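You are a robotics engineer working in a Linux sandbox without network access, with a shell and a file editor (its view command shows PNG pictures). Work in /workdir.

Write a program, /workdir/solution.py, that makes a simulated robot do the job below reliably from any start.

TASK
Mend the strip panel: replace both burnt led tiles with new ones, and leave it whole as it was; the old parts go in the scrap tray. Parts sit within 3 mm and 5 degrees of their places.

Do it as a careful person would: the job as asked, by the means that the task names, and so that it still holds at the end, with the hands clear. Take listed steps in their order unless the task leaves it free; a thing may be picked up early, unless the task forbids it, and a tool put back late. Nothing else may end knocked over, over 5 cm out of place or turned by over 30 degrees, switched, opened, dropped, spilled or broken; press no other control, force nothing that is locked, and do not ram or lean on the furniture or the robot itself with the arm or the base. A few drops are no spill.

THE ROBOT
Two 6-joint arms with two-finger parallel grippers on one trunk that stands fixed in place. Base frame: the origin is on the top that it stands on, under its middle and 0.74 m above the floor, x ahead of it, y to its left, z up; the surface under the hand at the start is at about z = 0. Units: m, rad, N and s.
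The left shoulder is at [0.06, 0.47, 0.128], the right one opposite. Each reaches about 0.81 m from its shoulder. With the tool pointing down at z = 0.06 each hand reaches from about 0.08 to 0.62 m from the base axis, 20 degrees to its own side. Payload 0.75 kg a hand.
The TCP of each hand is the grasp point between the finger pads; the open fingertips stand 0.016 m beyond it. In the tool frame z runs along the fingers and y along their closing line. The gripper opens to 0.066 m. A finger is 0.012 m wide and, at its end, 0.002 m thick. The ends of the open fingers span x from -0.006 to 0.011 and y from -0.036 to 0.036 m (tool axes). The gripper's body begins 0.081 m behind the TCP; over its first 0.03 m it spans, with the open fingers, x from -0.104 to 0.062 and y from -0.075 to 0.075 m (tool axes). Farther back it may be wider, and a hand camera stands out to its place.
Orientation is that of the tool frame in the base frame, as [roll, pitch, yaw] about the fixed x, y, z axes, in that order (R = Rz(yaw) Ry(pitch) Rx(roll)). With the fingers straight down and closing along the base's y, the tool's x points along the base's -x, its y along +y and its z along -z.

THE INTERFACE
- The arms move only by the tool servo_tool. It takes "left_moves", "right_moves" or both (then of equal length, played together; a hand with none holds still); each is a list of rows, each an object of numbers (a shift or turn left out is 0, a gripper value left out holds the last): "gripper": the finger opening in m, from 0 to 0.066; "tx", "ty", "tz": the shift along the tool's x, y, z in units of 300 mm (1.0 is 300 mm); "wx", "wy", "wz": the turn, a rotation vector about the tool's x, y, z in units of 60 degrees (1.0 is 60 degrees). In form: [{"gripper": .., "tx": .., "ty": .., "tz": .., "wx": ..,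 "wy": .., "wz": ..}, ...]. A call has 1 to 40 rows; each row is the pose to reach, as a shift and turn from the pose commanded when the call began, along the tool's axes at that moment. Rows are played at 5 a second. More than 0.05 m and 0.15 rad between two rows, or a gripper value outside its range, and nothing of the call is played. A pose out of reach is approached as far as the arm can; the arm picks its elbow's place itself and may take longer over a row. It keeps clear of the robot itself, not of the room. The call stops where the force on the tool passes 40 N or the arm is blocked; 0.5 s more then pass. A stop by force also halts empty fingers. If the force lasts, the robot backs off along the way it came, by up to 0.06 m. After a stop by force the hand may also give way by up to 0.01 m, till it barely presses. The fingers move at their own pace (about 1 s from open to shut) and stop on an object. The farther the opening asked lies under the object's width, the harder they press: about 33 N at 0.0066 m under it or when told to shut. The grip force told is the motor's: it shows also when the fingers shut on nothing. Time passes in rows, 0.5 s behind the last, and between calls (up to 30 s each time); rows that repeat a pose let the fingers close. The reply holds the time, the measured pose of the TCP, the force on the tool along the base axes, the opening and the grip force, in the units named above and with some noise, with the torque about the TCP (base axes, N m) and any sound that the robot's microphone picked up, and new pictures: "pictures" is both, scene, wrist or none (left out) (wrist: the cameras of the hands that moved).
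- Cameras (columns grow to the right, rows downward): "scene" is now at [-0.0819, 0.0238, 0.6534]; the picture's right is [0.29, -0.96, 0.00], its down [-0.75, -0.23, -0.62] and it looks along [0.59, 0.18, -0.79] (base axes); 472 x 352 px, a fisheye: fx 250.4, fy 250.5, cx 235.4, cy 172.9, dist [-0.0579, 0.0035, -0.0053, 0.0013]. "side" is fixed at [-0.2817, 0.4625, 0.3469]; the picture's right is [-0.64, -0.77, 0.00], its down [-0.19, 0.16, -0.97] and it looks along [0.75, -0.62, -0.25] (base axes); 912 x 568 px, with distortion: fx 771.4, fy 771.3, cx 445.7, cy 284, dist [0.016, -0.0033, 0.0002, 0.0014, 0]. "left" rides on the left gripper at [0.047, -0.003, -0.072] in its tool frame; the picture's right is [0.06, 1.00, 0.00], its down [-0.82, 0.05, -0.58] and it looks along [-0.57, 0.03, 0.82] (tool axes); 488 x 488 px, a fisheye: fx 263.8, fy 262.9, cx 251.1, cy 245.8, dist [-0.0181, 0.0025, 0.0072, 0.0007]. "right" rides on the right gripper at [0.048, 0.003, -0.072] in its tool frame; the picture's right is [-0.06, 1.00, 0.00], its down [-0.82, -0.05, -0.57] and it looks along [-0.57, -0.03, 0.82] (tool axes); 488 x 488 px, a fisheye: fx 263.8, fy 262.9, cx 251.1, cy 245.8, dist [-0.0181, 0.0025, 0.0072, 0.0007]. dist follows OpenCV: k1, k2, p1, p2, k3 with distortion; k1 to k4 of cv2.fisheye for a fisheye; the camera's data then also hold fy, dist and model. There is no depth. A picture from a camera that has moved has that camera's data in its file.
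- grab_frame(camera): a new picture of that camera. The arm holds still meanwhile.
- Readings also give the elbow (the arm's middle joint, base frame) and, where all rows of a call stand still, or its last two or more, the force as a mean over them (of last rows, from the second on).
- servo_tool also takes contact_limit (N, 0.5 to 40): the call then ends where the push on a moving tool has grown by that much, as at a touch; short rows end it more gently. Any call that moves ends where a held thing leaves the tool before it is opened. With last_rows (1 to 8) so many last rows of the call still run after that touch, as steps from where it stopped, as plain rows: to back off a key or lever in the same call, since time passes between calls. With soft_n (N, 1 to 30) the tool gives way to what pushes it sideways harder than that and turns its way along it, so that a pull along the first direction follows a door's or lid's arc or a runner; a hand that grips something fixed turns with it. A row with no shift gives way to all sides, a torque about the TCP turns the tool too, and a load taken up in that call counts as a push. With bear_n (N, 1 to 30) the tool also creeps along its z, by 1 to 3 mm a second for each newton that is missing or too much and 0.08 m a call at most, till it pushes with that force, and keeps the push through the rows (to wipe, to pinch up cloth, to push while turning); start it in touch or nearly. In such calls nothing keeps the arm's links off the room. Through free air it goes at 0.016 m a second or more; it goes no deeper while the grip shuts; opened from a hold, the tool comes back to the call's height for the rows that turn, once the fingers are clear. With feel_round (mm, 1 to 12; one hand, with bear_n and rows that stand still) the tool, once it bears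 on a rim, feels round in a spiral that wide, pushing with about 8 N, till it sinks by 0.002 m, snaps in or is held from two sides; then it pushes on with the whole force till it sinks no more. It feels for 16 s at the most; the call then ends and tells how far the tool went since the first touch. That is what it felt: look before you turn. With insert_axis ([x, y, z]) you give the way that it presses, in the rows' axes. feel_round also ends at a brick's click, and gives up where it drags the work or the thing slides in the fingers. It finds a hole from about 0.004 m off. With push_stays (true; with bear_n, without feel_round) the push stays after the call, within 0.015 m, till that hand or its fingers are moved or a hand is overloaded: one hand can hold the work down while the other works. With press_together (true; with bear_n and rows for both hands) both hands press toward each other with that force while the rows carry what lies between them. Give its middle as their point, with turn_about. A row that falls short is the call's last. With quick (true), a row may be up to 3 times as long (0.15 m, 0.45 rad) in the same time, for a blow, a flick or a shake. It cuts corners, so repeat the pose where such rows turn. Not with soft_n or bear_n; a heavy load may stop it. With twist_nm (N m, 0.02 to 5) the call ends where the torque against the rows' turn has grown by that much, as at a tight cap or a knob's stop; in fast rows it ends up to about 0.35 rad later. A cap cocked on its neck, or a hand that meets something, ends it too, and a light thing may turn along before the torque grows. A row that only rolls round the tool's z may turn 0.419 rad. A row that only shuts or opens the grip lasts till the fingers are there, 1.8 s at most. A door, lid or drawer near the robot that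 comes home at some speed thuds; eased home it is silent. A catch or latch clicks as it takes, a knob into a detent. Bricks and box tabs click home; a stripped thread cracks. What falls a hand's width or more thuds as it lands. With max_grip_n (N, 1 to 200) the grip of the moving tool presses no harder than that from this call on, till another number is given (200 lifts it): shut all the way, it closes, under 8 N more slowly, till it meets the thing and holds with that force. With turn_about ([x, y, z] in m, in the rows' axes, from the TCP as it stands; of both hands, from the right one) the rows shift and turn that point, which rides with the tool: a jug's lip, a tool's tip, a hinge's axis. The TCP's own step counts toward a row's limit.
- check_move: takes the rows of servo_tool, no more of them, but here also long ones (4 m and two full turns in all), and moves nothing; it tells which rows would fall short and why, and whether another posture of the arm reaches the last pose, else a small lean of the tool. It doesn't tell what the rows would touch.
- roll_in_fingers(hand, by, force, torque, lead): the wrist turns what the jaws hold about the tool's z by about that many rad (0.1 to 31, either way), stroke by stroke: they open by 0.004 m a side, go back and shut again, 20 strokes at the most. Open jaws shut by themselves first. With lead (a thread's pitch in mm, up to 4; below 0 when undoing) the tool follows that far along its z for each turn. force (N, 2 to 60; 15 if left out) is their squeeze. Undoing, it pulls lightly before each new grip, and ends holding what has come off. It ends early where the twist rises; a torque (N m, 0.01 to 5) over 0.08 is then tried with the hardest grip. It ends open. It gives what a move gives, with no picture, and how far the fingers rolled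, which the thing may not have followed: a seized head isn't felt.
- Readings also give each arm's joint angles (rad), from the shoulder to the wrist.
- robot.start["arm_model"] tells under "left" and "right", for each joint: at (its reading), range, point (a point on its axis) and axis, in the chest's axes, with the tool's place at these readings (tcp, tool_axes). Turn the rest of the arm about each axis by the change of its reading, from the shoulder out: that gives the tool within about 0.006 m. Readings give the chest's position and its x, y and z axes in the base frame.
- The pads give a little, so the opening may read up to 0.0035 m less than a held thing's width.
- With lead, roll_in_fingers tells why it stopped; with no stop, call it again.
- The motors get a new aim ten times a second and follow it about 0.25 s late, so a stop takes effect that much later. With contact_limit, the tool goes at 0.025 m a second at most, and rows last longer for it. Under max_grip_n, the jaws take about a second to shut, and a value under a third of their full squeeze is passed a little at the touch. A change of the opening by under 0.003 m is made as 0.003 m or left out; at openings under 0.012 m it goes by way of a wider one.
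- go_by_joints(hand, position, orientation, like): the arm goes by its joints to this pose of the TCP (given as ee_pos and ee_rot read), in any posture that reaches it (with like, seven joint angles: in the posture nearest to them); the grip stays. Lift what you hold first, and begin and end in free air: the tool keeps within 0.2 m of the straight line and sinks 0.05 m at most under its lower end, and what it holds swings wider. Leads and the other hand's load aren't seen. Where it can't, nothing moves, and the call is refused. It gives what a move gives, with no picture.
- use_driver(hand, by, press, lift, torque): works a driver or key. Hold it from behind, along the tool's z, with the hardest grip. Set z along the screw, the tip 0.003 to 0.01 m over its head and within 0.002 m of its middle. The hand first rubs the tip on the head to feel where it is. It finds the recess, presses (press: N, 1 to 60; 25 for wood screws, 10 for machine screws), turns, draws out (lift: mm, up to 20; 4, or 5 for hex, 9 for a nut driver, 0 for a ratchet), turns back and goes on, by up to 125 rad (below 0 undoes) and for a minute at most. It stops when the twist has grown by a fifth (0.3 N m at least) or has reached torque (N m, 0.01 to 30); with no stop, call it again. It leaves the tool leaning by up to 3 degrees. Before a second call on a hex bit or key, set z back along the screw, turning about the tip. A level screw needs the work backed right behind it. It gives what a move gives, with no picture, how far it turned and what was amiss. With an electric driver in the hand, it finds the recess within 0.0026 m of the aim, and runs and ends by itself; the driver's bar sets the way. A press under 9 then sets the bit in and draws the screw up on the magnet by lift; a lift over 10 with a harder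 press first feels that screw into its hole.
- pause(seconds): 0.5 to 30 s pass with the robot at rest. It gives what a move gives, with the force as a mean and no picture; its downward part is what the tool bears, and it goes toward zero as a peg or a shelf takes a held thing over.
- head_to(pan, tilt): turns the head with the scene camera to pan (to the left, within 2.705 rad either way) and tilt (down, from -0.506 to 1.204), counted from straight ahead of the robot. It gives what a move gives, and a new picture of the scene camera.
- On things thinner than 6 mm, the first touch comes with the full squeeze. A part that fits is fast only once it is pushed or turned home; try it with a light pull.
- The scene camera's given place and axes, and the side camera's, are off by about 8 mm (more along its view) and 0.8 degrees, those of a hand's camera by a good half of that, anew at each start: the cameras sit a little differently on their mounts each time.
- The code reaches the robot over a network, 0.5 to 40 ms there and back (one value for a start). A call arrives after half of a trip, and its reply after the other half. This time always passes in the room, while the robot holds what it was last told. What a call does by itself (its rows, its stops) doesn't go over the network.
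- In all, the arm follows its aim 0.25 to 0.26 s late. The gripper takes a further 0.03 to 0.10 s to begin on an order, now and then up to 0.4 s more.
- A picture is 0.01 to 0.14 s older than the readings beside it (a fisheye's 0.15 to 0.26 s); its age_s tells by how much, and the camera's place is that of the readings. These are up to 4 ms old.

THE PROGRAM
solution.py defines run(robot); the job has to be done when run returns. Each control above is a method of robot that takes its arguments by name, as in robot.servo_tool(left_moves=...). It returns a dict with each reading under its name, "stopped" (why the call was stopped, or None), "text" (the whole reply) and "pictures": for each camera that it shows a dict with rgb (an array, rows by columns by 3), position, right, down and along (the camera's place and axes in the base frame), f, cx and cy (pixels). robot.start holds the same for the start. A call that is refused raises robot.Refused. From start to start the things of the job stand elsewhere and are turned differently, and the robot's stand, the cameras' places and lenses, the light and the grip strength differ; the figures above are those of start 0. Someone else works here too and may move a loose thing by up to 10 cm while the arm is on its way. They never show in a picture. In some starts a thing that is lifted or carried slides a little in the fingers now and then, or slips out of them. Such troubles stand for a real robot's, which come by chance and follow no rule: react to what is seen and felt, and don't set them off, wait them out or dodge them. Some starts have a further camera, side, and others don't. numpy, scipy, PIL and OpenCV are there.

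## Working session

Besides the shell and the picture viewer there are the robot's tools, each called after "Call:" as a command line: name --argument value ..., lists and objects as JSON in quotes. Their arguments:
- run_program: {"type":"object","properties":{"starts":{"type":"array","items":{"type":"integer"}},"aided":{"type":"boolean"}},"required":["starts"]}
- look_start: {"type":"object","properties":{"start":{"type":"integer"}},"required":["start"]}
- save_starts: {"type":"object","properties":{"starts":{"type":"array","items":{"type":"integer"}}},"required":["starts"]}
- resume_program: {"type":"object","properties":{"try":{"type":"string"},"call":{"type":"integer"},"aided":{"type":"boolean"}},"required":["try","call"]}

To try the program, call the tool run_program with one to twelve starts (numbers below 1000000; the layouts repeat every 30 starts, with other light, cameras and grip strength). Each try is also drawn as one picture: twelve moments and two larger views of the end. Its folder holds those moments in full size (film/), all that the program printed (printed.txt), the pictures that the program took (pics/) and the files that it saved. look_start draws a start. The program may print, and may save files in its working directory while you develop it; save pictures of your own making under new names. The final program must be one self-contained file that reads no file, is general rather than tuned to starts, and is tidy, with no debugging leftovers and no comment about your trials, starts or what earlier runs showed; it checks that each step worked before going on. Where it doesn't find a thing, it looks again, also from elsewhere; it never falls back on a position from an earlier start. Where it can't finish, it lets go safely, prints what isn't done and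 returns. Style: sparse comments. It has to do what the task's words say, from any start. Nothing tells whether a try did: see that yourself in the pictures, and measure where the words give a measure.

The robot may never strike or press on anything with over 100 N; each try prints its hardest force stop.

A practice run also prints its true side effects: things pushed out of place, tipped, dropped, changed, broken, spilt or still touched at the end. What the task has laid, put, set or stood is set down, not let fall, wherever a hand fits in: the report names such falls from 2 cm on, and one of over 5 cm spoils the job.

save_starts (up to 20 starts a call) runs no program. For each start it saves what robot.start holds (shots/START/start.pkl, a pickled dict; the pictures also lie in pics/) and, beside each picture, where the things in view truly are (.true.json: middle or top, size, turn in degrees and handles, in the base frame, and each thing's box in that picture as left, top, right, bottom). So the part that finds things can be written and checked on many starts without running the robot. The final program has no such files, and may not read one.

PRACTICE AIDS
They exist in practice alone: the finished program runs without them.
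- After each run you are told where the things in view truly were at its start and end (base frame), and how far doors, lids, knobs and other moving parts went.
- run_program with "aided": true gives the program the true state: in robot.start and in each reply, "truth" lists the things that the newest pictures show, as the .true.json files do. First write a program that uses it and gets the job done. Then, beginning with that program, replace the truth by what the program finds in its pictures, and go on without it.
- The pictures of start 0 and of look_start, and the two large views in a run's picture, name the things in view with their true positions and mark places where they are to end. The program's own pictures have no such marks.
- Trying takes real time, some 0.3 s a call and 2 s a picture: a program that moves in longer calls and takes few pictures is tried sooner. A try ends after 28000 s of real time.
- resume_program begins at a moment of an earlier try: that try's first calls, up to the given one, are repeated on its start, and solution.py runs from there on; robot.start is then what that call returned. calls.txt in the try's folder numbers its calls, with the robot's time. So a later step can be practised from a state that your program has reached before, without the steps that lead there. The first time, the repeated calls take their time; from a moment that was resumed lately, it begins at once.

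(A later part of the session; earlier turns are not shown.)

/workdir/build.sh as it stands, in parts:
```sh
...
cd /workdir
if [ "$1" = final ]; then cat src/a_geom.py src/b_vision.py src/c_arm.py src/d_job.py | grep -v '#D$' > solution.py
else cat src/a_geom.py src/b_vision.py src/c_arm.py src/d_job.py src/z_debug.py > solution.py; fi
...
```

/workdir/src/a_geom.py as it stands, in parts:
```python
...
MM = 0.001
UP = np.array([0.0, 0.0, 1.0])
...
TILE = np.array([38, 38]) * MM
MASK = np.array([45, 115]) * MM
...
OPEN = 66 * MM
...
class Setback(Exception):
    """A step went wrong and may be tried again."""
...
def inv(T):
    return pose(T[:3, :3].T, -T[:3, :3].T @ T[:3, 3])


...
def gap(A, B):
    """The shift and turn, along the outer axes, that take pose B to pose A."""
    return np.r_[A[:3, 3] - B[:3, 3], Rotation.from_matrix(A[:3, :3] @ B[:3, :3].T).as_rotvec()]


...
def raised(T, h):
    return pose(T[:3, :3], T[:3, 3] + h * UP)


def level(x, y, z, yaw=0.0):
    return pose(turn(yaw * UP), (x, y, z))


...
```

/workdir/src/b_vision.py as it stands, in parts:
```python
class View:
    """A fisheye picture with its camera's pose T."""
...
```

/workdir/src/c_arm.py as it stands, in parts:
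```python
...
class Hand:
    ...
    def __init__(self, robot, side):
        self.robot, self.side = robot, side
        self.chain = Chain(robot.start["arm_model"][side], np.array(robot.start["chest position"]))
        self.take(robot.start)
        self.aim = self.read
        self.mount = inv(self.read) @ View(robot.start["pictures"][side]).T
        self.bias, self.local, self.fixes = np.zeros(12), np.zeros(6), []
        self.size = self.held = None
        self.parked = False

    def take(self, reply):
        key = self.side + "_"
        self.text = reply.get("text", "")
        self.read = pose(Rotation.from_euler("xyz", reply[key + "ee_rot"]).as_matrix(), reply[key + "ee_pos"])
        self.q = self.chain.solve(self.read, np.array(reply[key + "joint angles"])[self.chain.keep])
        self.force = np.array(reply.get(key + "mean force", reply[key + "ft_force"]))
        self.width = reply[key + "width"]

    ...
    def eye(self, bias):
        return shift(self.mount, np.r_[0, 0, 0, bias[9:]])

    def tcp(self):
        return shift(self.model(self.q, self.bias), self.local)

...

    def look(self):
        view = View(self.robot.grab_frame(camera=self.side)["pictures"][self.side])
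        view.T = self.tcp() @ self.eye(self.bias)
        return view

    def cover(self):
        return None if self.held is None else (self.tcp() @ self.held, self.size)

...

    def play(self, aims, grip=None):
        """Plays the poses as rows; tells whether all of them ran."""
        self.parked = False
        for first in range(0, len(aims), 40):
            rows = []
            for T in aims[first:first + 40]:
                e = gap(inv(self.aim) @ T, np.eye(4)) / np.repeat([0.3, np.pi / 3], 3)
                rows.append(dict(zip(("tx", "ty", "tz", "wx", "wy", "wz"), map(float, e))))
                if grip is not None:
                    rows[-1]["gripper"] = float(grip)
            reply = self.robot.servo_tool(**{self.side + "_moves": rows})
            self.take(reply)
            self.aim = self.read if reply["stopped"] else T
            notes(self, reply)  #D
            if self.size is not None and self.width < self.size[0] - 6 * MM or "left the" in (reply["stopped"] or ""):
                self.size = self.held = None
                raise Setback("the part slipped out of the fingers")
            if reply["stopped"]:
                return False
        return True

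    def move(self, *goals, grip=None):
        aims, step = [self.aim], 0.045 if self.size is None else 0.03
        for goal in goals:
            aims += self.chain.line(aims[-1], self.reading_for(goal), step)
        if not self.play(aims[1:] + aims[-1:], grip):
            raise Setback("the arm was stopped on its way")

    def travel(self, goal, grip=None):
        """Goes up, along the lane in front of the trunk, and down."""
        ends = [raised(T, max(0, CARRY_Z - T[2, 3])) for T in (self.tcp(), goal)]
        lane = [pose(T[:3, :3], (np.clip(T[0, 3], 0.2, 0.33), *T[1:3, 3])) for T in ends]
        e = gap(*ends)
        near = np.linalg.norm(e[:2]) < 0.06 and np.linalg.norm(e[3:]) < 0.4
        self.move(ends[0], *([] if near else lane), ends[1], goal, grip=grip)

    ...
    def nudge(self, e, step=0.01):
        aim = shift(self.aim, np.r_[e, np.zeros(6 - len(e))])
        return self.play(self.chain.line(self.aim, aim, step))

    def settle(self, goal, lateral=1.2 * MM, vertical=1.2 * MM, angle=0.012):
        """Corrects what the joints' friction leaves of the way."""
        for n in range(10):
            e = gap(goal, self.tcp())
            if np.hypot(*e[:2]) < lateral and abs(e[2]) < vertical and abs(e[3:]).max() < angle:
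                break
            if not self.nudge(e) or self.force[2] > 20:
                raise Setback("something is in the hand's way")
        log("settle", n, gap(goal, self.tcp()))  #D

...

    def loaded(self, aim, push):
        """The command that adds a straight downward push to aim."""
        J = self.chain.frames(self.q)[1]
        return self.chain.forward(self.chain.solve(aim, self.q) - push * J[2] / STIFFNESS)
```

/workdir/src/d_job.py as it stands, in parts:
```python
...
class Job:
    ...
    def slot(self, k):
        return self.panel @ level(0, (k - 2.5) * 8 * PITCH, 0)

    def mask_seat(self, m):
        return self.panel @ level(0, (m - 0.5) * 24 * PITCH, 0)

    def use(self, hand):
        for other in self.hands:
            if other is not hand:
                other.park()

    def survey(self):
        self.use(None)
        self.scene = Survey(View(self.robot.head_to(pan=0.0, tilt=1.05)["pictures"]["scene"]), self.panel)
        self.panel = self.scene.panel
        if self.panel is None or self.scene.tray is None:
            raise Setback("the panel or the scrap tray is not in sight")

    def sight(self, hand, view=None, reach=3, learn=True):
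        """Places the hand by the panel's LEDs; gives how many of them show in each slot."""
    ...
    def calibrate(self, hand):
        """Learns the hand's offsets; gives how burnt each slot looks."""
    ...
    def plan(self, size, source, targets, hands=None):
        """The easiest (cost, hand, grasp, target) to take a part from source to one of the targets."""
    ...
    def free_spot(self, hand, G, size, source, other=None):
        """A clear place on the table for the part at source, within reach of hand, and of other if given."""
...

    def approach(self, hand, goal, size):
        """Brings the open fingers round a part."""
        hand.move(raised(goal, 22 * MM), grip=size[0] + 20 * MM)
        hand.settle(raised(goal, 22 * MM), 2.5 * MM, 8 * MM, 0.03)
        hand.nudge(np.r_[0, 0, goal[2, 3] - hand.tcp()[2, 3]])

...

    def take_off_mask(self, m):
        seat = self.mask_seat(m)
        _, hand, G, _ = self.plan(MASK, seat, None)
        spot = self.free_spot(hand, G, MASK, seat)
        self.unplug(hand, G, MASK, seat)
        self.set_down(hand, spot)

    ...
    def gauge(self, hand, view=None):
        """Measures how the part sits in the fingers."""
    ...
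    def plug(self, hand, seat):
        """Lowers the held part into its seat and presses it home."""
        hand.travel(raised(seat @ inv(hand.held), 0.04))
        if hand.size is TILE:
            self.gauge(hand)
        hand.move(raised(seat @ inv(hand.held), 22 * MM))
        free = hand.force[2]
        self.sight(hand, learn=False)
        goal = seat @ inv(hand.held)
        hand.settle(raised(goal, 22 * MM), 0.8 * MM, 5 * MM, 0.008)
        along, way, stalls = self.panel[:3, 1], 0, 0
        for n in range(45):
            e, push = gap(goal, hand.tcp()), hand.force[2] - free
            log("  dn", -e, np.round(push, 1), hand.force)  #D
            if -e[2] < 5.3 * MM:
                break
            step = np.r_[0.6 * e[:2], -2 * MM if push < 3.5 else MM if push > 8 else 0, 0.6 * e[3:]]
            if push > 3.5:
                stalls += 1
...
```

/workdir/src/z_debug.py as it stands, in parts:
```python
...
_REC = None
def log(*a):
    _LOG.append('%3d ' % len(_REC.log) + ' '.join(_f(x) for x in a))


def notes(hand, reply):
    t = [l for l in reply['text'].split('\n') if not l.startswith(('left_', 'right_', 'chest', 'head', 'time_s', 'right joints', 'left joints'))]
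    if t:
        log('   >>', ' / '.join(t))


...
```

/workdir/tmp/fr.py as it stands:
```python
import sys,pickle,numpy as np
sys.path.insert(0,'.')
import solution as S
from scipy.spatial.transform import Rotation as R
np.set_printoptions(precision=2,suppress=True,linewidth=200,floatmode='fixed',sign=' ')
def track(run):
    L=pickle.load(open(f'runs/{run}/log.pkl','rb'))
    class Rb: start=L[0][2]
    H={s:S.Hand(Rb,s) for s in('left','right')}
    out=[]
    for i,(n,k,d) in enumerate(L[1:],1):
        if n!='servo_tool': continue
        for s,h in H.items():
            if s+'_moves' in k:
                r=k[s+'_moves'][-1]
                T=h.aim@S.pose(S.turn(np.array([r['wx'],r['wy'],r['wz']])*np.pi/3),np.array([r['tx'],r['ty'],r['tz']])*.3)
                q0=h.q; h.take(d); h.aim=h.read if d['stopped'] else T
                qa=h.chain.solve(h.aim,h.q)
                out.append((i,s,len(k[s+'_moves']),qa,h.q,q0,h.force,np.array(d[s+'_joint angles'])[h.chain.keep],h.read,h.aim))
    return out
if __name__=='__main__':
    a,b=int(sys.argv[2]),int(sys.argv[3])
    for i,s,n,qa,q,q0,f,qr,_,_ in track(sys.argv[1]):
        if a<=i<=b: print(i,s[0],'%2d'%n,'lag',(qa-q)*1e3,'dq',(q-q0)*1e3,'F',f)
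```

```bash
cd /workdir; cp -r src src_v1; python3 - <<'E'
import re
s=open('src/c_arm.py').read()
a=s.index("    def look(self):"); b=s.index("    def cover(self):")
s=s[:a]+'''    def look(self):
        self.hear(self.robot.pause(seconds=0.5))
        view = View(self.robot.grab_frame(camera=self.side)["pictures"][self.side])
        view.T = self.tcp() @ self.eye(self.bias)
        return view

'''+s[b:]
a=s.index("    def play(self"); b=s.index("    def move(self")
s=s[:a]+'''    def hear(self, reply):
        self.take(reply)
        self.pops += reply["text"].count("pop")
        notes(self, reply)  #D
        if self.size is not None and self.width < self.size[0] - 6 * MM or "left the" in (reply["stopped"] or ""):
            self.size = self.held = None
            raise Setback("the part slipped out of the fingers")

    def play(self, aims, grip=None):
        """Plays the poses as rows; tells whether all of them ran."""
        self.parked = False
        for first in range(0, len(aims), 40):
            rows = []
            for T in aims[first:first + 40]:
                e = gap(inv(self.aim) @ T, np.eye(4)) / np.repeat([0.3, np.pi / 3], 3)
                rows.append(dict(zip(("tx", "ty", "tz", "wx", "wy", "wz"), np.round(e, 7).tolist())))
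                if grip is not None:
                    rows[-1]["gripper"] = float(grip)
            reply = self.robot.servo_tool(**{self.side + "_moves": rows})
            self.take(reply)
            self.aim = self.read if reply["stopped"] else T
            self.hear(reply)
            if reply["stopped"]:
                return False
        return True

'''+s[b:]
s=s.replace("        self.parked = False\n\n    def take","        self.parked, self.pops = False, 0\n\n    def take")
a=s.index("    def settle(self"); b=s.index("    def loaded(self")
s=s[:a]+'''    def steer(self, e):
        """A sideways correction of the error e. Small ones are left to the wrist, which sticks less."""
        arm = -self.tcp()[:3, :3] @ self.chain.wrist
        if np.hypot(*(e[:3] - np.cross(e[3:], arm))[:2]) > 2.2 * MM:
            return 0.7 * e * [1, 1, 0, 1, 1, 1]
        miss = np.where(abs(e) > [0.25 * MM, 0.25 * MM, 1, 1, 1, 0.004], 0.6 * e, 0)
        tilt = np.array([-miss[1], miss[0], 0]) / arm[2]
        return np.r_[np.cross(tilt, arm), tilt[:2], miss[5]]

    def sink(self, goal, floor, slack=np.inf):
        """Steps down to floor above goal, waiting at the end to be within slack; False at a touch."""
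        waits = 0
        for _ in range(50):
            e = gap(goal, self.tcp())
            way = -e[2] - floor
            log("  dn", -e, self.force)  #D
            if self.force[2] > self.free + 4.5:
                return False
            if way < 0.8 * MM:
                waits += 1
                if np.hypot(*e[:2]) + 0.05 * abs(e[5]) < slack or waits > 8:
                    return True
            self.nudge(self.steer(e) - np.r_[np.clip(0.4 * way, 1.5 * MM, 5 * MM) * UP, 0, 0, 0] * (way >= 0.8 * MM))
        raise Setback("the hand does not get down")

    def hover(self, goal, height, grip=None):
        """Comes down to height above goal and notes the force in free air."""
        self.move(raised(goal, height), grip=grip)
        self.free = max(self.force[2], 2)

    def grip(self, width):
        for _ in range(4):
            before = self.width
            self.play([self.aim] * 3, grip=width)
            if abs(self.width - before) < 0.5 * MM or abs(self.width - width) < MM:
                break

    def seize(self, size, held):
        self.grip(0)
        log("seize", self.width)  #D
        if not -4.5 * MM < self.width - size[0] < 3 * MM:
            raise Setback("the fingers did not close on the part")
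        self.size, self.held = size, held

    def release(self):
        for _ in range(8):
            if self.force[2] < 1.5:
                break
            self.nudge(MM * UP * np.clip(self.force[2] / 4, 1, 4))
        width = min(self.width + 18 * MM, OPEN)
        self.size = self.held = None
        self.grip(width)
        self.nudge(0.04 * UP, 0.008)

'''+s[b:]
open('src/c_arm.py','w').write(s)

s=open('src/d_job.py').read()
a=s.index("    def approach(self"); b=s.index("    def take_off_mask(self")
s=s[:a]+'''    def clasp(self, hand, G, size, seat):
        """Closes the fingers on a part that sits on the panel."""
        self.use(hand)
        goal = seat @ G
        hand.travel(raised(goal, 0.06), grip=OPEN)
        self.sight(hand)
        hand.hover(goal, 22 * MM, size[0] + 20 * MM)
        self.sight(hand)
        if not hand.sink(goal, 0, 1.2 * MM):
            raise Setback("something is in the fingers' way")
        hand.seize(size, inv(G))
        hand.held = inv(hand.tcp()) @ seat

    def unplug(self, hand, G, size, seat):
        """Pulls a part straight up off the panel."""
        self.clasp(hand, G, size, seat)
        goal = hand.tcp()
        for n in range(16):
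            before = hand.force  #D
            hand.nudge(4 * MM * UP, 0.004)
            if hand.tcp()[2, 3] > goal[2, 3] + 7 * MM:
                log("pulled", n, before, gap(hand.tcp(), goal))  #D
                return
        raise Setback("the part does not come off")

    def set_down(self, hand, place):
        goal = place @ inv(hand.held)
        hand.travel(raised(goal, 0.04))
        hand.hover(goal, 14 * MM)
        hand.sink(goal, -8 * MM)
        log("lower", gap(hand.tcp(), goal), hand.free, hand.force)  #D
        if hand.tcp()[2, 3] > goal[2, 3] + 6 * MM:
            raise Setback("something lies where the part is to go")
        hand.release()

'''+s[b:]
open('src/d_job.py','w').write(s)
E
cat > tmp/exp2.py <<'E'

def probe(job, hand, seat, off, entry):
    hand.move(raised(seat @ inv(hand.held), 0.055))
    if hand.size is TILE: job.gauge(hand)
    hand.hover(seat @ inv(hand.held), entry + 16 * MM)
    job.sight(hand, learn=False)
    true = seat @ inv(hand.held)
    goal = seat @ level(*off, 0) @ inv(hand.held)
    n0 = len(_REC.log)
    hand.sink(goal, entry + 3 * MM, 0.7 * MM)
    n1 = len(_REC.log)
    view = hand.look()
    if hand.size is TILE: job.gauge(hand, view)
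    job.sight(hand, view, learn=False)
    true = seat @ inv(hand.held)
    goal = seat @ level(*off, 0) @ inv(hand.held)
    hand.sink(goal, entry + 3 * MM, 0.7 * MM)
    n2 = len(_REC.log)
    e0 = gap(hand.tcp(), true)
    ok = hand.sink(goal, 4.2 * MM)
    log("PROBE", hand.size is TILE, np.round(np.array(off) * 1e3, 1), e0, ok, gap(hand.tcp(), true), hand.force, n1 - n0, n2 - n1, len(_REC.log) - n2)
    hand.nudge(0.025 * UP, 0.005)

def _run(robot):
    job = Job(robot)
    job.survey()
    for hand in job.hands[::-1]: job.calibrate(hand)
    rng = np.random.default_rng(int(job.panel[0, 3] * 1e6))
    seat = job.mask_seat(1)
    _, hand, G, _ = job.plan(MASK, seat, None)
    spot = job.free_spot(hand, G, MASK, seat)
    job.unplug(hand, G, MASK, seat)
    offs = [(0, 0), (0, 0.9), (0, -0.9), (1.2, 0), (-1.2, 0), (2, 0), (0, 1.6)]
    for off in offs:
        probe(job, hand, seat, np.array(off) * MM, 18 * MM)
    job.set_down(hand, spot)
    seat = job.slot(4)
    _, hand, G, _ = job.plan(TILE, seat, None, job.hands[:1])
    job.unplug(hand, G, TILE, seat)
    job.filled[4] = False
    offs = [(0, 0), (0, 0.9), (0, -0.9), (1.2, 0), (-1.2, 0), (2, 0), (-2, 0), (0, 1.6), (0, -1.6), (0, 0)]
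    for off in offs:
        probe(job, hand, seat, np.array(off) * MM, 10.5 * MM)
    # turned half round
    hand.move(raised(seat @ inv(hand.held), 0.055))
    seat = seat @ level(0, 0, 0, np.pi)
    job.plug(hand, seat)
E
python3 - <<'E'
s=open('/workdir/src/d_job.py').read()
s=s.replace("        hand.settle(raised(goal, 22 * MM), 0.8 * MM, 5 * MM, 0.008)\n","        hand.sink(goal, 13 * MM, 0.7 * MM)\n")
open('/workdir/src/d_job.py','w').write(s)
E
cat src/a_geom.py src/b_vision.py src/c_arm.py src/d_job.py src/z_debug.py tmp/exp2.py > solution.py; python3 -m py_compile solution.py
```

```text
(no output)
```

Call:
run_program --starts '[0,12,8]'

```text
start 0: the program ran to its end; ended at 447 s after 541 calls; force stops 0; side effects: sr burnt1 is still touched; picture: runs/013_start0/film.png
truly, at the start (base frame, m): led tile middle [0.31, 0.086, 0.044], turned -90.0 degrees; led tile middle [0.439, -0.013, 0.008], turned -6.0 degrees; led tile middle [0.31, 0.009, 0.044], turned -90.0 degrees; led tile middle [0.31, -0.029, 0.044], turned -90.0 degrees; led tile middle [0.31, -0.068, 0.044], turned -90.0 degrees; led tile middle [0.158, 0.007, 0.008], turned -18.0 degrees; louvred mask middle [0.31, 0.048, 0.046], turned -90.0 degrees; louvred mask middle [0.31, -0.068, 0.046], turned -90.0 degrees; burnt led tile middle [0.31, 0.048, 0.044], turned -90.0 degrees; burnt led tile middle [0.31, -0.106, 0.044], turned -90.0 degrees; scrap tray inside top [0.33, -0.285, 0.004], turned -90.0 degrees; scrap tray middle [0.33, -0.285, 0.013], turned -90.0 degrees; leaflet middle [0.623, 0.054, 0.133], turned -85.0 degrees; blue driver middle [0.36, 0.475, 0.01], turned -89.0 degrees; short green bar middle [0.265, 0.475, 0.009], turned -2.0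 degrees
truly, at the end (base frame, m): led tile middle [0.31, 0.086, 0.044], turned -90.0 degrees; led tile middle [0.439, -0.013, 0.008], turned -6.0 degrees; led tile middle [0.31, 0.009, 0.044], turned -90.0 degrees; led tile middle [0.31, -0.029, 0.044], turned -90.0 degrees; led tile middle [0.31, -0.068, 0.044], turned -90.0 degrees; led tile middle [0.158, 0.007, 0.008], turned -18.0 degrees; louvred mask middle [0.191, 0.135, 0.01], turned -90.0 degrees; louvred mask middle [0.31, -0.068, 0.046], turned -90.0 degrees; burnt led tile middle [0.311, 0.013, 0.06], turned 90.0 degrees; burnt led tile middle [0.31, -0.106, 0.044], turned -90.0 degrees; scrap tray inside top [0.33, -0.285, 0.004], turned -90.0 degrees; short green bar middle [0.265, 0.475, 0.009], turned -2.0 degrees; long green bar middle [0.265, 0.525, 0.009], turned -94.0 degrees; blue driver middle [0.36, 0.475, 0.01], turned -89.0 degrees; short green bar middle [0.265, 0.575, 0.009], turned -4.0 degrees; long green bar middle [0.362, 0.525, 0.009], turned -88.0 degrees
CRASH all last):
  File "solution.py", line 952, in run
    _run(_REC)
    ~~~~^^^^^^
  File "solution.py", line 1005, in _run
    job.plug(hand, seat)
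    ~~~~~~~~^^^^^^^^^^^^
  File "solution.py", line 865, in plug
    raise Setback("the part does not go in")
<run_path>.Setback: the part does not go in

setbacks: [] real 1044 s

start 12: the program ran to its end; ended at 269 s after 308 calls; force stops 0; side effects: sr burnt1 is still touched; picture: runs/013_start12/film.png
truly, at the start (base frame, m): led tile middle [0.31, 0.086, 0.044], turned -90.0 degrees; led tile middle [0.424, 0.029, 0.008], turned 168.0 degrees; led tile middle [0.31, 0.009, 0.044], turned -90.0 degrees; led tile middle [0.31, -0.029, 0.044], turned -90.0 degrees; led tile middle [0.31, -0.068, 0.044], turned -90.0 degrees; led tile middle [0.438, 0.156, 0.008], turned -128.0 degrees; louvred mask middle [0.31, 0.048, 0.046], turned -90.0 degrees; louvred mask middle [0.31, -0.068, 0.046], turned -90.0 degrees; burnt led tile middle [0.31, 0.048, 0.044], turned -90.0 degrees; burnt led tile middle [0.31, -0.106, 0.044], turned -90.0 degrees; scrap tray inside top [0.33, -0.285, 0.004], turned -90.0 degrees; scrap tray middle [0.33, -0.285, 0.013], turned -90.0 degrees; leaflet middle [0.61, 0.04, 0.133], turned -86.0 degrees
truly, at the end (base frame, m): led tile middle [0.31, 0.086, 0.044], turned -90.0 degrees; led tile middle [0.424, 0.029, 0.008], turned 168.0 degrees; led tile middle [0.31, 0.009, 0.044], turned -90.0 degrees; led tile middle [0.31, -0.029, 0.044], turned -90.0 degrees; led tile middle [0.31, -0.068, 0.044], turned -90.0 degrees; led tile middle [0.438, 0.156, 0.008], turned -128.0 degrees; louvred mask middle [0.198, 0.055, 0.01], turned -90.0 degrees; louvred mask middle [0.31, -0.068, 0.046], turned -90.0 degrees; burnt led tile middle [0.31, 0.048, 0.055], turned -90.0 degrees; burnt led tile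 middle [0.31, -0.106, 0.044], turned -90.0 degrees; scrap tray inside top [0.33, -0.285, 0.004], turned -90.0 degrees; short green bar middle [0.265, 0.475, 0.009], turned -2.0 degrees; long green bar middle [0.265, 0.525, 0.009], turned -94.0 degrees; blue driver middle [0.36, 0.475, 0.01], turned -89.0 degrees; short green bar middle [0.265, 0.575, 0.009], turned -4.0 degrees; long green bar middle [0.362, 0.525, 0.009], turned -88.0 degrees
CRASH e "solution.py", line 971, in probe
    if hand.size is TILE: job.gauge(hand, view)
                          ~~~~~~~~~^^^^^^^^^^^^
  File "solution.py", line 839, in gauge
    raise Setback("the part in the fingers cannot be made out")
<run_path>.Setback: the part in the fingers cannot be made out

setbacks: [] real 620 s

start 8: the program ran to its end; ended at 54 s after 46 calls; force stops 0; side effects: sr mask0 is still touched; picture: runs/013_start8/film.png
truly, at the start (base frame, m): led tile middle [0.26, 0.036, 0.044], turned -90.0 degrees; led tile middle [0.361, 0.199, 0.008], turned 48.0 degrees; led tile middle [0.26, -0.041, 0.044], turned -90.0 degrees; led tile middle [0.26, -0.079, 0.044], turned -90.0 degrees; led tile middle [0.26, -0.118, 0.044], turned -90.0 degrees; led tile middle [0.114, -0.022, 0.008], turned 145.0 degrees; louvred mask middle [0.26, -0.002, 0.046], turned -90.0 degrees; louvred mask middle [0.26, -0.118, 0.046], turned -90.0 degrees; burnt led tile middle [0.26, -0.002, 0.044], turned -90.0 degrees; burnt led tile middle [0.26, -0.156, 0.044], turned -90.0 degrees; scrap tray inside top [0.28, -0.335, 0.004], turned -90.0 degrees; scrap tray middle [0.28, -0.335, 0.013], turned -90.0 degrees; leaflet middle [0.547, -0.106, 0.133], turned -87.0 degrees
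truly, at the end (base frame, m): led tile middle [0.26, 0.036, 0.044], turned -90.0 degrees; led tile middle [0.361, 0.199, 0.008], turned 48.0 degrees; led tile middle [0.26, -0.041, 0.044], turned -90.0 degrees; led tile middle [0.26, -0.079, 0.044], turned -90.0 degrees; led tile middle [0.26, -0.118, 0.044], turned -90.0 degrees; led tile middle [0.114, -0.022, 0.008], turned 145.0 degrees; louvred mask middle [0.261, -0.002, 0.078], turned -90.0 degrees; louvred mask middle [0.26, -0.118, 0.046], turned -90.0 degrees; burnt led tile middle [0.26, -0.002, 0.044], turned -90.0 degrees; burnt led tile middle [0.26, -0.156, 0.044], turned -90.0 degrees; scrap tray inside top [0.28, -0.335, 0.004], turned -90.0 degrees; long green bar middle [0.312, 0.475, 0.009], turned -88.0 degrees; long green bar middle [0.215, 0.475, 0.009], turned -94.0 degrees; blue driver middle [0.31, 0.425, 0.01], turned -89.0 degrees; long green bar middle [0.312, 0.525, 0.009], turned -91.0 degrees; short green bar middle [0.215, 0.425, 0.009], turned -2.0 degrees
CRASH ^^^^^^^^^^^^^^^^^^^^^^^^^^^^^^^^^^^^^^^^^^
  File "solution.py", line 964, in probe
    job.sight(hand, learn=False)
    ~~~~~~~~~^^^^^^^^^^^^^^^^^^^
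  File "solution.py", line 635, in sight
    raise Setback("the panel's LEDs are not in sight")
<run_path>.Setback: the panel's LEDs are not in sight

setbacks: [] real 136 s
```

```bash
cd /workdir; grep -h PROBE runs/013_start0/log.txt runs/013_start12/log.txt | cut -c1-190; grep -h "heard" runs/013_start*/log.txt; tail -25 runs/013_start8/log.txt | head -12 | cut -c1-150
```

```text
 65 PROBE False [0.0 0.0] [-0.2 0.0 20.7|-0.4 0.1 0.1] True [-0.1 -0.2 4.1|-0.3 0.1 -0.1] [-0.3 -0.4 1.6] 8 2 6
 91 PROBE False [0.0 0.9] [0.2 1.0 19.7|-0.0 -0.3 0.0] True [0.0 0.4 4.5|-0.3 -0.4 0.0] [0.8 -0.7 1.3] 13 2 6
111 PROBE False [0.0 -0.9] [0.0 -0.6 16.9|-0.1 -0.1 0.1] False [0.8 -0.6 14.1|-0.3 -0.1 0.2] [-1.1 3.2 7.5] 11 2 2
142 PROBE False [1.2 0.0] [1.9 0.8 16.7|0.5 -0.4 -0.1] False [2.6 -0.7 16.0|-0.2 -0.5 -0.0] [1.7 -2.0 12.4] 14 10 2
162 PROBE False [-1.2 0.0] [-1.6 0.3 18.6|-0.2 0.4 0.0] True [-0.6 -0.3 4.5|-0.5 0.1 0.0] [0.9 -0.3 1.4] 5 4 6
180 PROBE False [2.0 0.0] [2.1 -0.5 19.6|-0.1 0.4 -0.2] False [3.5 -2.4 18.2|-0.8 0.2 -0.3] [-0.2 -0.1 7.3] 5 6 2
201 PROBE False [0.0 1.6] [0.4 1.6 20.1|-0.1 -0.5 -0.2] True [-0.3 0.8 4.2|0.0 -0.4 0.0] [-0.3 -1.1 1.4] 8 2 6
258 PROBE True [0.0 0.0] [0.1 -0.1 10.8|0.0 -0.0 0.1] True [-0.3 0.3 4.2|0.4 0.1 0.2] [0.0 0.5 5.1] 8 4 6
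275 PROBE True [0.0 0.9] [0.4 0.7 12.7|0.1 0.1 -0.1] False [-0.4 1.1 9.0|0.3 0.4 0.2] [0.2 -0.5 9.1] 6 2 2
301 PROBE True [0.0 -0.9] [0.2 -1.0 12.2|-0.2 -0.1 -0.2] True [-0.4 -0.7 4.7|-0.0 -0.5 0.2] [-1.2 -2.1 0.6] 10 2 7
338 PROBE True [1.2 0.0] [0.7 0.5 10.5|0.6 0.2 0.3] True [1.0 -0.5 4.6|0.2 0.6 -0.2] [-0.9 -0.7 3.1] 15 10 5
361 PROBE True [-1.2 0.0] [-1.6 -0.2 11.9|-0.4 -0.5 0.3] False [-2.7 0.6 5.9|0.1 -0.1 0.1] [0.6 0.5 7.5] 7 2 7
384 PROBE True [2.0 0.0] [2.2 0.3 13.8|-0.0 -0.7 0.0] False [1.5 0.4 5.5|0.4 -0.3 0.2] [-1.4 -0.8 10.6] 5 2 9
410 PROBE True [-2.0 0.0] [-1.8 -0.0 11.9|0.2 0.1 0.1] False [-2.8 0.3 5.9|0.5 0.1 0.0] [-1.3 -1.6 10.9] 7 5 7
434 PROBE True [0.0 1.6] [0.1 1.4 12.2|-0.3 -0.2 -0.4] False [0.2 2.7 9.7|0.2 -0.4 0.2] [1.1 1.2 9.0] 11 2 4
463 PROBE True [0.0 -1.6] [0.3 -1.5 9.3|-0.1 -0.4 -0.3] True [0.7 -0.9 4.6|0.3 -0.6 0.4] [-0.5 0.2 1.0] 4 6 12
482 PROBE True [0.0 0.0] [-0.5 -0.0 14.0|-0.3 0.1 0.2] True [0.2 -0.1 4.6|-0.1 -0.1 -0.3] [0.8 2.4 5.9] 6 2 4
 72 PROBE False [0.0 0.0] [-0.1 -0.5 16.5|-0.1 0.2 -0.1] True [0.1 -0.2 4.6|-0.1 0.1 -0.1] [0.0 -0.7 2.0] 14 7 6
 91 PROBE False [0.0 0.9] [0.2 1.2 20.8|-0.0 -0.0 0.0] True [0.1 0.4 4.7|-0.3 0.0 -0.0] [0.1 -0.8 2.2] 6 2 6
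107 PROBE False [0.0 -0.9] [-0.1 -0.9 21.4|-0.1 0.2 0.1] False [0.7 -2.6 13.1|-0.5 -0.1 0.3] [0.0 0.2 8.2] 5 2 4
130 PROBE False [1.2 0.0] [1.4 0.7 17.3|-0.0 0.3 -0.0] False [0.9 -0.9 14.7|-0.5 0.1 0.0] [-1.1 1.7 7.3] 6 10 2
150 PROBE False [-1.2 0.0] [-1.6 0.1 19.1|-0.6 0.1 -0.1] True [-0.2 0.2 5.0|-0.5 0.1 0.1] [2.2 -0.7 2.2] 7 2 6
173 PROBE False [2.0 0.0] [2.7 0.6 19.4|-0.3 0.1 0.2] False [2.8 -0.4 15.8|-0.8 0.3 0.2] [0.5 1.3 7.8] 6 10 2
195 PROBE False [0.0 1.6] [0.0 2.0 21.4|-0.0 -0.3 -0.1] True [-0.5 0.4 4.6|-0.2 -0.3 0.1] [2.1 -4.7 3.2] 7 2 8
250 PROBE True [0.0 0.0] [0.3 -0.2 14.0|-0.6 -0.2 0.1] False [-0.4 0.7 4.6|-0.3 0.2 -0.0] [0.7 1.0 7.7] 6 2 3
266 PROBE True [0.0 0.9] [-0.4 0.9 13.4|-0.1 -0.1 0.1] False [0.1 1.9 9.9|0.1 -0.1 0.2] [0.6 -0.6 8.9] 5 2 2
292 PROBE True [0.0 -0.9] [-0.0 -0.5 12.3|-0.3 -0.2 0.3] True [0.2 -0.8 4.4|-0.1 -0.3 -0.1] [0.4 2.4 2.5] 10 2 7
 42    >> heard: pop
231    >> heard: pop
 40    >> heard: pop
230    >> heard: pop
 42    >> heard: pop
 28   dn [1.7 -0.8 19.0|-0.5 -0.4 0.1] [0.8 0.1 1.5]
 29   dn [0.1 -0.3 14.4|-0.2 0.0 -0.1] [1.0 0.9 1.3]
 30   dn [0.1 -0.4 9.8|-0.2 0.0 -0.1] [-1.1 0.5 0.9]
 31   dn [-1.0 -0.2 5.8|0.0 0.2 0.0] [0.5 -0.6 1.0]
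 32   dn [-1.4 -0.5 3.2|0.1 0.2 0.1] [0.3 -0.3 2.0]
 33   dn [-1.2 0.3 1.3|0.4 0.1 0.1] [0.5 0.0 1.9]
 34   dn [0.6 -0.8 -1.3|-0.1 -0.3 0.3] [0.3 -0.5 1.9]
 35   dn [0.1 -0.2 -1.3|0.1 -0.2 0.2] [-0.5 -1.9 -0.4]
 37 seize 0.043
 42    >> heard: pop
 43 pulled 5 [2.4 3.0 -4.7] [-0.1 -0.5 8.2|-1.0 0.2 -0.1]
Traceback (most recent call last):
```

```bash
cd /workdir; awk '$1>=303 && $1<=362' runs/013_start0/log.txt | cut -c1-110; awk '$1>=464' runs/013_start0/log.txt | cut -c1-110 | head -50
```

```text
305 gauge 57 [0.0 0.1 -0.1|0.2 -0.0 0.0]
308 sight right [0.1 0.1 -0.1|0.0 -0.1 0.0] [0 0 19 64 0 8]
308   dn [-1.7 -0.4 21.4|-0.7 -0.1 0.1] [2.03 3.97 0.29]
309   dn [-2.4 1.3 22.0|-0.2 0.1 0.4] [-0.7 0.9 1.1]
310   dn [-1.4 1.8 19.8|0.2 -0.1 0.2] [1.0 2.8 0.7]
311   dn [0.3 0.1 16.7|0.1 -0.1 0.2] [0.4 2.1 0.8]
312   dn [0.6 -0.8 14.6|0.1 -0.2 0.2] [2.0 2.6 0.9]
313   dn [0.9 -0.6 14.2|0.1 -0.2 0.2] [-0.8 0.4 0.7]
314   dn [0.9 -0.7 14.1|0.1 -0.2 0.2] [0.3 -0.7 0.7]
315   dn [1.0 -0.6 14.3|0.1 -0.2 0.2] [-1.1 -2.1 1.3]
316   dn [0.0 1.2 14.4|0.6 0.2 0.0] [0.4 0.3 0.6]
317   dn [0.0 1.0 13.9|0.6 0.1 0.1] [1.3 0.9 1.5]
318   dn [-0.7 -1.0 10.3|0.2 0.3 0.2] [-0.2 0.3 -0.6]
319   dn [-1.0 -1.4 10.1|0.1 0.3 0.2] [-0.9 -2.2 0.8]
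320   dn [-0.8 -1.1 10.2|0.2 0.3 0.2] [-2.9 -4.1 -0.5]
321   dn [-0.6 -1.0 10.4|0.2 0.2 0.1] [-4.5 -6.1 -0.2]
322   dn [0.3 1.1 11.1|0.8 -0.1 0.3] [-0.9 -0.8 1.0]
323   dn [0.0 0.6 11.0|0.6 0.1 0.4] [-1.9 -4.0 0.2]
325 gauge 55 [0.0 -0.1 0.0|-0.1 0.0 -0.0]
325 sight right [0.1 -0.2 0.2|-0.1 0.1 -0.0] [0 0 16 64 0 32]
325   dn [-0.0 0.7 10.9|0.6 -0.0 0.4] [-2.4 -3.78 -0.2]
326   dn [0.1 0.8 10.9|0.6 -0.0 0.4] [-1.5 -3.1 0.4]
327   dn [1.9 0.5 10.8|0.5 -0.4 -0.3] [0.7 0.9 0.3]
328   dn [0.2 -0.7 10.2|0.2 0.1 -0.3] [-0.8 -2.3 1.0]
329   dn [-0.1 -1.0 10.1|0.1 0.2 -0.4] [-1.9 -3.6 0.2]
330   dn [-0.2 -1.2 10.0|0.1 0.2 -0.4] [-2.7 -5.0 0.1]
331   dn [-0.3 0.5 10.6|0.6 -0.0 0.3] [-2.0 -3.3 0.1]
332   dn [-0.4 0.4 10.6|0.5 0.1 0.3] [-2.7 -4.6 -0.3]
333   dn [-0.5 0.5 10.5|0.6 0.2 0.3] [-1.9 -3.2 0.3]
333   dn [-0.5 0.5 10.5|0.6 0.2 0.3] [-1.9 -3.2 0.3]
334   dn [1.1 0.4 10.3|0.5 -0.2 0.1] [-1.7 -3.3 0.0]
335   dn [1.8 1.5 10.6|0.8 -0.3 0.1] [0.6 0.5 1.0]
336   dn [1.6 1.0 8.6|0.6 -0.3 -0.2] [0.0 -0.8 4.4]
337   dn [0.5 0.0 6.0|0.3 0.5 -0.2] [-0.3 0.0 0.9]
338   dn [-0.2 -0.5 4.6|0.2 0.6 -0.2] [-0.9 -0.7 3.1]
338 PROBE True [1.2 0.0] [0.7 0.5 10.5|0.6 0.2 0.3] True [1.0 -0.5 4.6|0.2 0.6 -0.2] [-0.9 -0.7 3.1] 15 10 5
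342 gauge 55 [0.0 0.0 -0.0|0.1 -0.0 0.0]
345 sight right [-0.2 -0.0 -0.2|0.1 -0.0 -0.0] [0 0 22 64 0 16]
345   dn [3.9 -1.9 21.3|-0.6 -0.1 -0.2] [2.32 3.69 0.69]
346   dn [2.8 -0.2 20.7|-0.1 0.1 -0.0] [2.2 2.3 1.2]
347   dn [2.8 0.0 18.6|0.0 0.0 -0.0] [1.8 2.4 1.1]
348   dn [0.3 -0.3 14.9|-0.2 0.1 0.1] [2.7 2.9 0.3]
349   dn [-1.2 0.0 12.3|-0.1 0.1 0.1] [2.6 3.6 0.4]
350   dn [-1.3 -0.1 12.2|-0.1 0.1 0.1] [0.5 2.2 -0.3]
351   dn [-0.4 -0.6 12.0|-0.2 -0.2 0.3] [2.2 2.7 0.1]
352   dn [-0.2 -0.3 11.8|-0.3 -0.5 0.3] [1.3 0.9 -0.5]
354 gauge 56 [-0.0 -0.1 0.1|-0.2 0.0 -0.0]
354 sight right [-0.1 -0.1 0.2|-0.1 0.0 -0.1] [0 0 18 64 0 32]
354   dn [-0.4 -0.3 11.9|-0.4 -0.5 0.3] [0.85 1.02 -0.28]
354   dn [-0.4 -0.3 11.9|-0.4 -0.5 0.3] [0.85 1.02 -0.28]
355   dn [0.6 0.6 11.5|-0.2 -0.8 0.3] [2.2 2.8 0.8]
356   dn [0.4 0.6 9.1|0.1 -0.8 0.2] [2.0 1.9 0.4]
357   dn [-0.1 0.2 8.4|-0.0 -0.7 0.1] [0.4 -0.9 -0.1]
358   dn [-1.0 0.3 8.3|-0.1 -0.4 0.1] [-1.1 -3.4 0.4]
359   dn [-2.2 0.7 7.4|0.2 0.1 0.0] [-0.7 -0.5 1.9]
360   dn [-2.2 0.5 5.7|0.1 0.1 0.0] [0.2 -2.0 3.8]
361   dn [-1.5 0.6 5.9|0.1 -0.1 0.1] [0.6 0.5 7.5]
361 PROBE True [-1.2 0.0] [-1.6 -0.2 11.9|-0.4 -0.5 0.3] False [-2.7 0.6 5.9|0.1 -0.1 0.1] [0.6 0.5 7.5] 7 2 7
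467 gauge 55 [0.0 0.1 -0.1|0.2 -0.0 0.0]
470 sight right [-0.2 0.0 0.1|0.0 0.0 0.0] [0 0 18 64 0 0]
470   dn [2.0 -0.2 24.5|-0.5 -0.3 -0.1] [1.48 2.53 0.79]
471   dn [1.9 0.5 22.0|-0.2 -0.4 -0.3] [1.7 2.3 1.5]
472   dn [-0.1 -0.2 19.6|-0.2 0.1 0.0] [0.8 1.7 0.7]
473   dn [-0.2 -0.3 18.2|-0.2 0.2 0.1] [0.9 1.4 1.3]
474   dn [-0.3 -0.2 16.5|-0.2 0.1 0.2] [-0.5 -1.3 0.6]
475   dn [-0.0 0.4 15.9|-0.1 0.1 0.1] [0.3 0.7 1.7]
476   dn [-0.1 0.0 14.0|-0.1 0.2 0.3] [0.5 0.2 1.7]
478 gauge 47 [-0.0 -0.1 0.1|-0.2 -0.0 -0.1]
478 sight right [0.4 -0.1 -0.2|-0.1 0.0 0.0] [0 0 17 64 0 24]
478   dn [-0.5 -0.0 14.0|-0.3 0.1 0.2] [0.33 0.73 1.55]
478   dn [-0.5 -0.0 14.0|-0.3 0.1 0.2] [0.33 0.73 1.55]
479   dn [-0.7 0.3 10.3|-0.2 0.1 0.4] [-0.2 0.3 1.6]
480   dn [-0.8 0.5 8.6|-0.2 0.1 0.4] [0.6 0.1 1.1]
481   dn [1.1 -0.3 5.4|-0.3 -0.4 -0.2] [0.0 -0.1 5.6]
482   dn [0.2 -0.1 4.6|-0.1 -0.1 -0.3] [0.8 2.4 5.9]
482 PROBE True [0.0 0.0] [-0.5 -0.0 14.0|-0.3 0.1 0.2] True [0.2 -0.1 4.6|-0.1 -0.1 -0.3] [0.8 2.4 5.9] 6 2 4
487 gauge 51 [-0.0 -0.1 -0.1|-0.4 0.1 0.0]
490 sight right [2.7 1.5 1.3|-0.2 -0.2 0.6] [21 64 32 3 0 32]
490   dn [-12.2 -30.0 16.0|0.0 -0.0 -0.8] [-0.95 -2.72 2.06]
491    >> right hand out of reach, approached as far as the arm can: row 1 (row 1: the arm is stretched; short
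491   dn [-12.2 -30.0 16.0|0.0 -0.0 -0.8] [-0.8 -2.4 2.9]
492    >> right hand out of reach, approached as far as the arm can: row 1 (row 1: the arm is stretched; short
492   dn [-12.2 -30.0 16.0|0.0 -0.0 -0.8] [-0.8 -3.6 2.0]
493    >> right hand out of reach, approached as far as the arm can: row 1 (row 1: the arm is stretched; short
493   dn [-12.2 -30.0 15.9|0.0 -0.0 -0.8] [0.2 -0.9 4.6]
494    >> right hand out of reach, approached as far as the arm can: row 1 (row 1: the arm is stretched; short
494   dn [-12.3 -29.9 15.9|0.0 -0.0 -0.9] [-0.8 -1.7 4.9]
495    >> right hand out of reach, approached as far as the arm can: row 1 (row 1: the arm is stretched; short
495   dn [-12.2 -29.0 15.8|0.1 -0.1 -1.1] [0.5 -2.3 4.4]
496    >> right hand out of reach, approached as far as the arm can: row 1 (row 1: the arm is stretched; short
496   dn [-12.0 -28.9 16.1|0.2 -0.2 -1.0] [-0.2 -0.5 5.8]
497    >> right hand out of reach, approached as far as the arm can: row 1 (row 1: the arm is stretched; short
497   dn [-12.1 -28.6 16.0|0.2 -0.2 -1.0] [-0.2 -1.6 8.1]
497   dn [-12.1 -28.6 16.0|0.2 -0.2 -1.0] 6.400 [-0.2 -1.6 8.1]
498    >> right hand out of reach, approached as far as the arm can: row 4 (row 4: the arm is stretched; short
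498   dn [-12.2 -28.6 15.9|0.2 -0.1 -0.8] 4.800 [-1.4 0.0 6.5]
499    >> right hand out of reach, approached as far as the arm can: row 3 (row 3: the arm is stretched; short
499   dn [-12.0 -28.5 16.0|0.2 -0.1 -0.0] 3.300 [-1.9 -2.0 5.0]
500    >> right hand out of reach, approached as far as the arm can: row 2 (row 2: the arm is stretched; short
500   dn [-11.9 -28.5 16.0|0.2 -0.1 -0.1] 2.500 [-1.8 -2.8 4.2]
501    >> right hand out of reach, approached as far as the arm can: row 2 (row 2: the arm is stretched; short
501   dn [-11.6 -28.4 15.9|0.3 -0.1 0.1] 4.000 [-3.6 -1.9 5.7]
502    >> right hand out of reach, approached as far as the arm can: row 3 (row 3: the arm is stretched; short
502   dn [-11.3 -28.2 15.9|0.4 -0.0 0.3] 4.900 [-3.1 -3.4 6.6]
503    >> right hand out of reach, approached as far as the arm can: row 4 (row 4: the arm is stretched; short
503   dn [-11.2 -28.2 15.9|0.5 -0.0 0.7] 5.300 [-1.7 -1.6 7.0]
504    >> right hand out of reach, approached as far as the arm can: row 4 (row 4: the arm is stretched; short
504   dn [-6.6 -28.9 8.7|0.3 0.1 0.3] 2.900 [-0.9 2.0 4.6]
```

```bash
cd /workdir; python3 - <<'E'
import sys; sys.path.insert(0,'tmp')
from fr import *
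np.set_printoptions(precision=1)
prev=None
for i,s,n,qa,q,q0,f,qr,rd,aim in track('013_start0'):
    if 307<=i<=338 or 345<=i<=361: print(i,n,'daim',(qa-prev[0])[[0,1,2,3,4]]*1e3,'draw',np.round((qr-prev[1])[:5]*1e3).astype(int),'lag',(qa-qr)[:5]*1e3)
    prev=qa,qr
E
```

```text
308 1 daim [ -3.7   0.9  11.3   8.9 -17.8] draw [-2  0  0 10 -7] lag [ -5.8  -7.6  12.7  10.3 -11.7]
309 1 daim [ -3.1   0.4  11.3   1.2 -14.2] draw [  0   0   9   0 -15] lag [ -8.9  -7.3  15.0  11.5 -10.9]
310 1 daim [-0.1  2.0  4.6 -6.5 -4.1] draw [-3  0  9  2 -9] lag [-6.0 -5.3 10.6  3.0 -5.9]
311 1 daim [ 0.0  1.3  2.8  1.2 -3.6] draw [-2  0  7  0 -5] lag [-4.0 -4.0  6.4  4.2 -4.5]
312 1 daim [ 0.0  1.4  2.8  3.9 -5.1] draw [ 0  2  1  0 -4] lag [-4.0 -4.6  8.3  8.1 -5.6]
313 1 daim [ 0.0  0.1  0.1  3.7 -0.2] draw [ 0  0  0  0  0] lag [-3.9 -4.6  8.4 11.8 -5.8]
314 1 daim [ 0.0  0.1  0.1  3.9 -0.5] draw [ 0  0  0  0  0] lag [-3.9 -4.5  8.5 15.7 -6.3]
315 1 daim [ 0.0  1.4  2.9  4.5 -4.0] draw [ 0  0  0  9 -5] lag [-3.9 -3.1 11.4 11.2 -5.3]
316 1 daim [-0.0  1.3  2.7 -1.9 -0.9] draw [ 0  0  2  0 -2] lag [-3.9 -1.8 12.1  9.3 -4.2]
317 1 daim [-0.0 -0.1  0.0 -2.0  2.5] draw [ 0  0 11  0 -3] lag [-3.9 -1.9  1.1  7.2  1.3]
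318 1 daim [-0.0  0.1 -0.1  0.2 -3.6] draw [ 0  0  0  0  2] lag [-3.9 -1.8  1.0  7.5 -4.3]
319 1 daim [-0.0  0.1 -0.1  0.3 -5.1] draw [ 0  0  0  0 -2] lag [-3.9 -1.7  0.9  7.8 -7.4]
320 1 daim [-0.0  0.1 -0.1  0.2 -4.0] draw [ 0  0  0  0  0] lag [ -3.9  -1.6   0.8   7.9 -11.4]
321 1 daim [ 0.0  0.1 -0.1  0.5 -3.4] draw [  0   0  -2   1 -11] lag [-3.9 -1.5  2.7  7.4 -3.8]
322 1 daim [ 0.3 -0.6  1.0 -2.3  2.2] draw [ 0  0  0  0  4] lag [-3.6 -2.1  3.6  5.1 -5.7]
325 1 daim [ 0.4 -0.7  1.2 -2.5  0.3] draw [-2  1  0  0  0] lag [-1.3 -3.8  4.8  2.6 -5.4]
326 1 daim [ 0.4 -0.7  1.2 -2.7  0.6] draw [ 0  0  0 -8 -2] lag [-0.9 -4.5  6.0  7.9 -2.8]
327 1 daim [-0.2  0.5 -0.7  5.0  5.3] draw [ 0  0  0  3  7] lag [-1.1 -4.1  5.3  9.8 -4.5]
328 1 daim [-0.3  0.5 -0.9  2.2 -0.7] draw [ 0  0  0  2  4] lag [-1.4 -3.5  4.5 10.1 -9.2]
329 1 daim [-0.3  0.8 -1.2  3.2 -1.1] draw [ 0  0  0  0  1] lag [ -1.7  -2.7   3.3  13.2 -11.3]
330 1 daim [-0.4  0.8 -1.2  3.6 -1.6] draw [ 0  0  0  5 -8] lag [-2.1 -1.9  2.0 11.9 -5.0]
331 1 daim [ 0.3 -0.5  0.8 -2.5 -0.2] draw [ 0  0 -2  0  1] lag [-1.8 -2.5  4.9  9.4 -6.2]
332 1 daim [ 0.3 -0.5  0.9 -2.7 -0.8] draw [ 0  0  0  2  0] lag [-1.6 -3.0  5.7  4.7 -7.0]
333 1 daim [ 0.3  1.7  5.5 -2.2 -7.5] draw [ 0  0  0 -9 -3] lag [ -1.3  -1.3  11.2  11.4 -11.5]
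334 1 daim [ 0.0  2.3  4.3  2.9 -3.5] draw [ 0  2  0  0 -7] lag [-1.3 -1.0 15.5 14.4 -8.0]
335 1 daim [ 0.0  2.4  4.5  2.7  0.1] draw [ 0  2  4  0  0] lag [-1.2 -0.6 16.1 17.1 -7.9]
336 1 daim [ 0.0  1.7  3.1  3.0  0.5] draw [-2  3  0  9  5] lag [  0.8  -1.9  19.2  11.1 -12.5]
337 1 daim [ 0.0  1.5  2.5  1.9 -3.1] draw [ 0  0  3  3 -2] lag [  0.8  -0.4  18.7   9.9 -13.5]
338 6 daim [ -0.0 -22.5 -45.3  -8.9  65.5] draw [  4   0 -31  -5  61] lag [ -3.2 -22.9   4.4   6.1  -9.1]
345 1 daim [  3.6  -2.2  16.2   7.5 -19.4] draw [  0   0   6  11 -11] lag [ 6.3 -9.9 10.3  6.5 -7.1]
346 1 daim [  3.4  -1.9  13.4   0.5 -13.0] draw [  0   0   7   0 -10] lag [  9.8 -11.8  16.7   7.0 -10.0]
347 1 daim [ 3.3 -1.8 10.1 -0.2 -8.2] draw [ 5  0 12  0 -9] lag [  8.1 -13.7  14.8   6.9  -9.2]
348 1 daim [ 0.0  1.3  2.8  1.9 -4.3] draw [ 2  0  8  0 -9] lag [  6.1 -12.3   9.6   8.7  -4.5]
349 1 daim [-0.0 -0.0 -0.1 -3.2 -1.8] draw [ 0  0  2  0  0] lag [  6.1 -12.3   7.5   5.5  -6.3]
350 1 daim [-0.0 -0.0 -0.2 -3.5 -1.9] draw [ 0  0  0 -5 -1] lag [  6.0 -12.3   7.3   7.0  -7.2]
351 1 daim [ 0.3 -0.4  0.8 -0.7 -3.1] draw [ 2  0  0 -4 -4] lag [  4.3 -12.8   8.1  10.3  -6.3]
354 1 daim [  0.3   2.2   6.5  -0.3 -10.5] draw [ 0  0  2 -3 -7] lag [  4.6 -10.5  12.7  13.0  -9.8]
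355 1 daim [ 0.3  2.2  6.1  0.7 -6.2] draw [  0   0   9   3 -10] lag [ 4.9 -8.3  9.8 10.7 -6.1]
356 1 daim [ 0.3  1.4  4.3 -0.1 -3.8] draw [ 0  0  1  0 -2] lag [ 5.2 -7.0 13.0 10.6 -7.9]
357 1 daim [-2.9  4.2 -1.3  8.9  2.1] draw [ 0  0  0  4  3] lag [ 2.2 -2.8 11.8 15.4 -8.8]
358 1 daim [-3.3  3.3  0.2  7.0 -1.3] draw [ 0  0  4 10 -3] lag [-1.0  0.5  8.0 12.4 -7.0]
359 1 daim [-0.1  1.4  2.3 -6.9 -5.4] draw [ 0  3  0  0 -2] lag [ -1.1  -1.1  10.3   5.5 -10.4]
360 1 daim [-0.1  1.4  2.3 -6.5 -5.9] draw [ 0  0  0 -2 -2] lag [ -1.1   0.3  12.6   1.0 -14.3]
361 5 daim [ -0.0 -22.1 -46.1  -8.3  66.2] draw [  0  -1 -26 -14  53] lag [ -1.1 -20.8  -7.5   6.7  -1.2]
```

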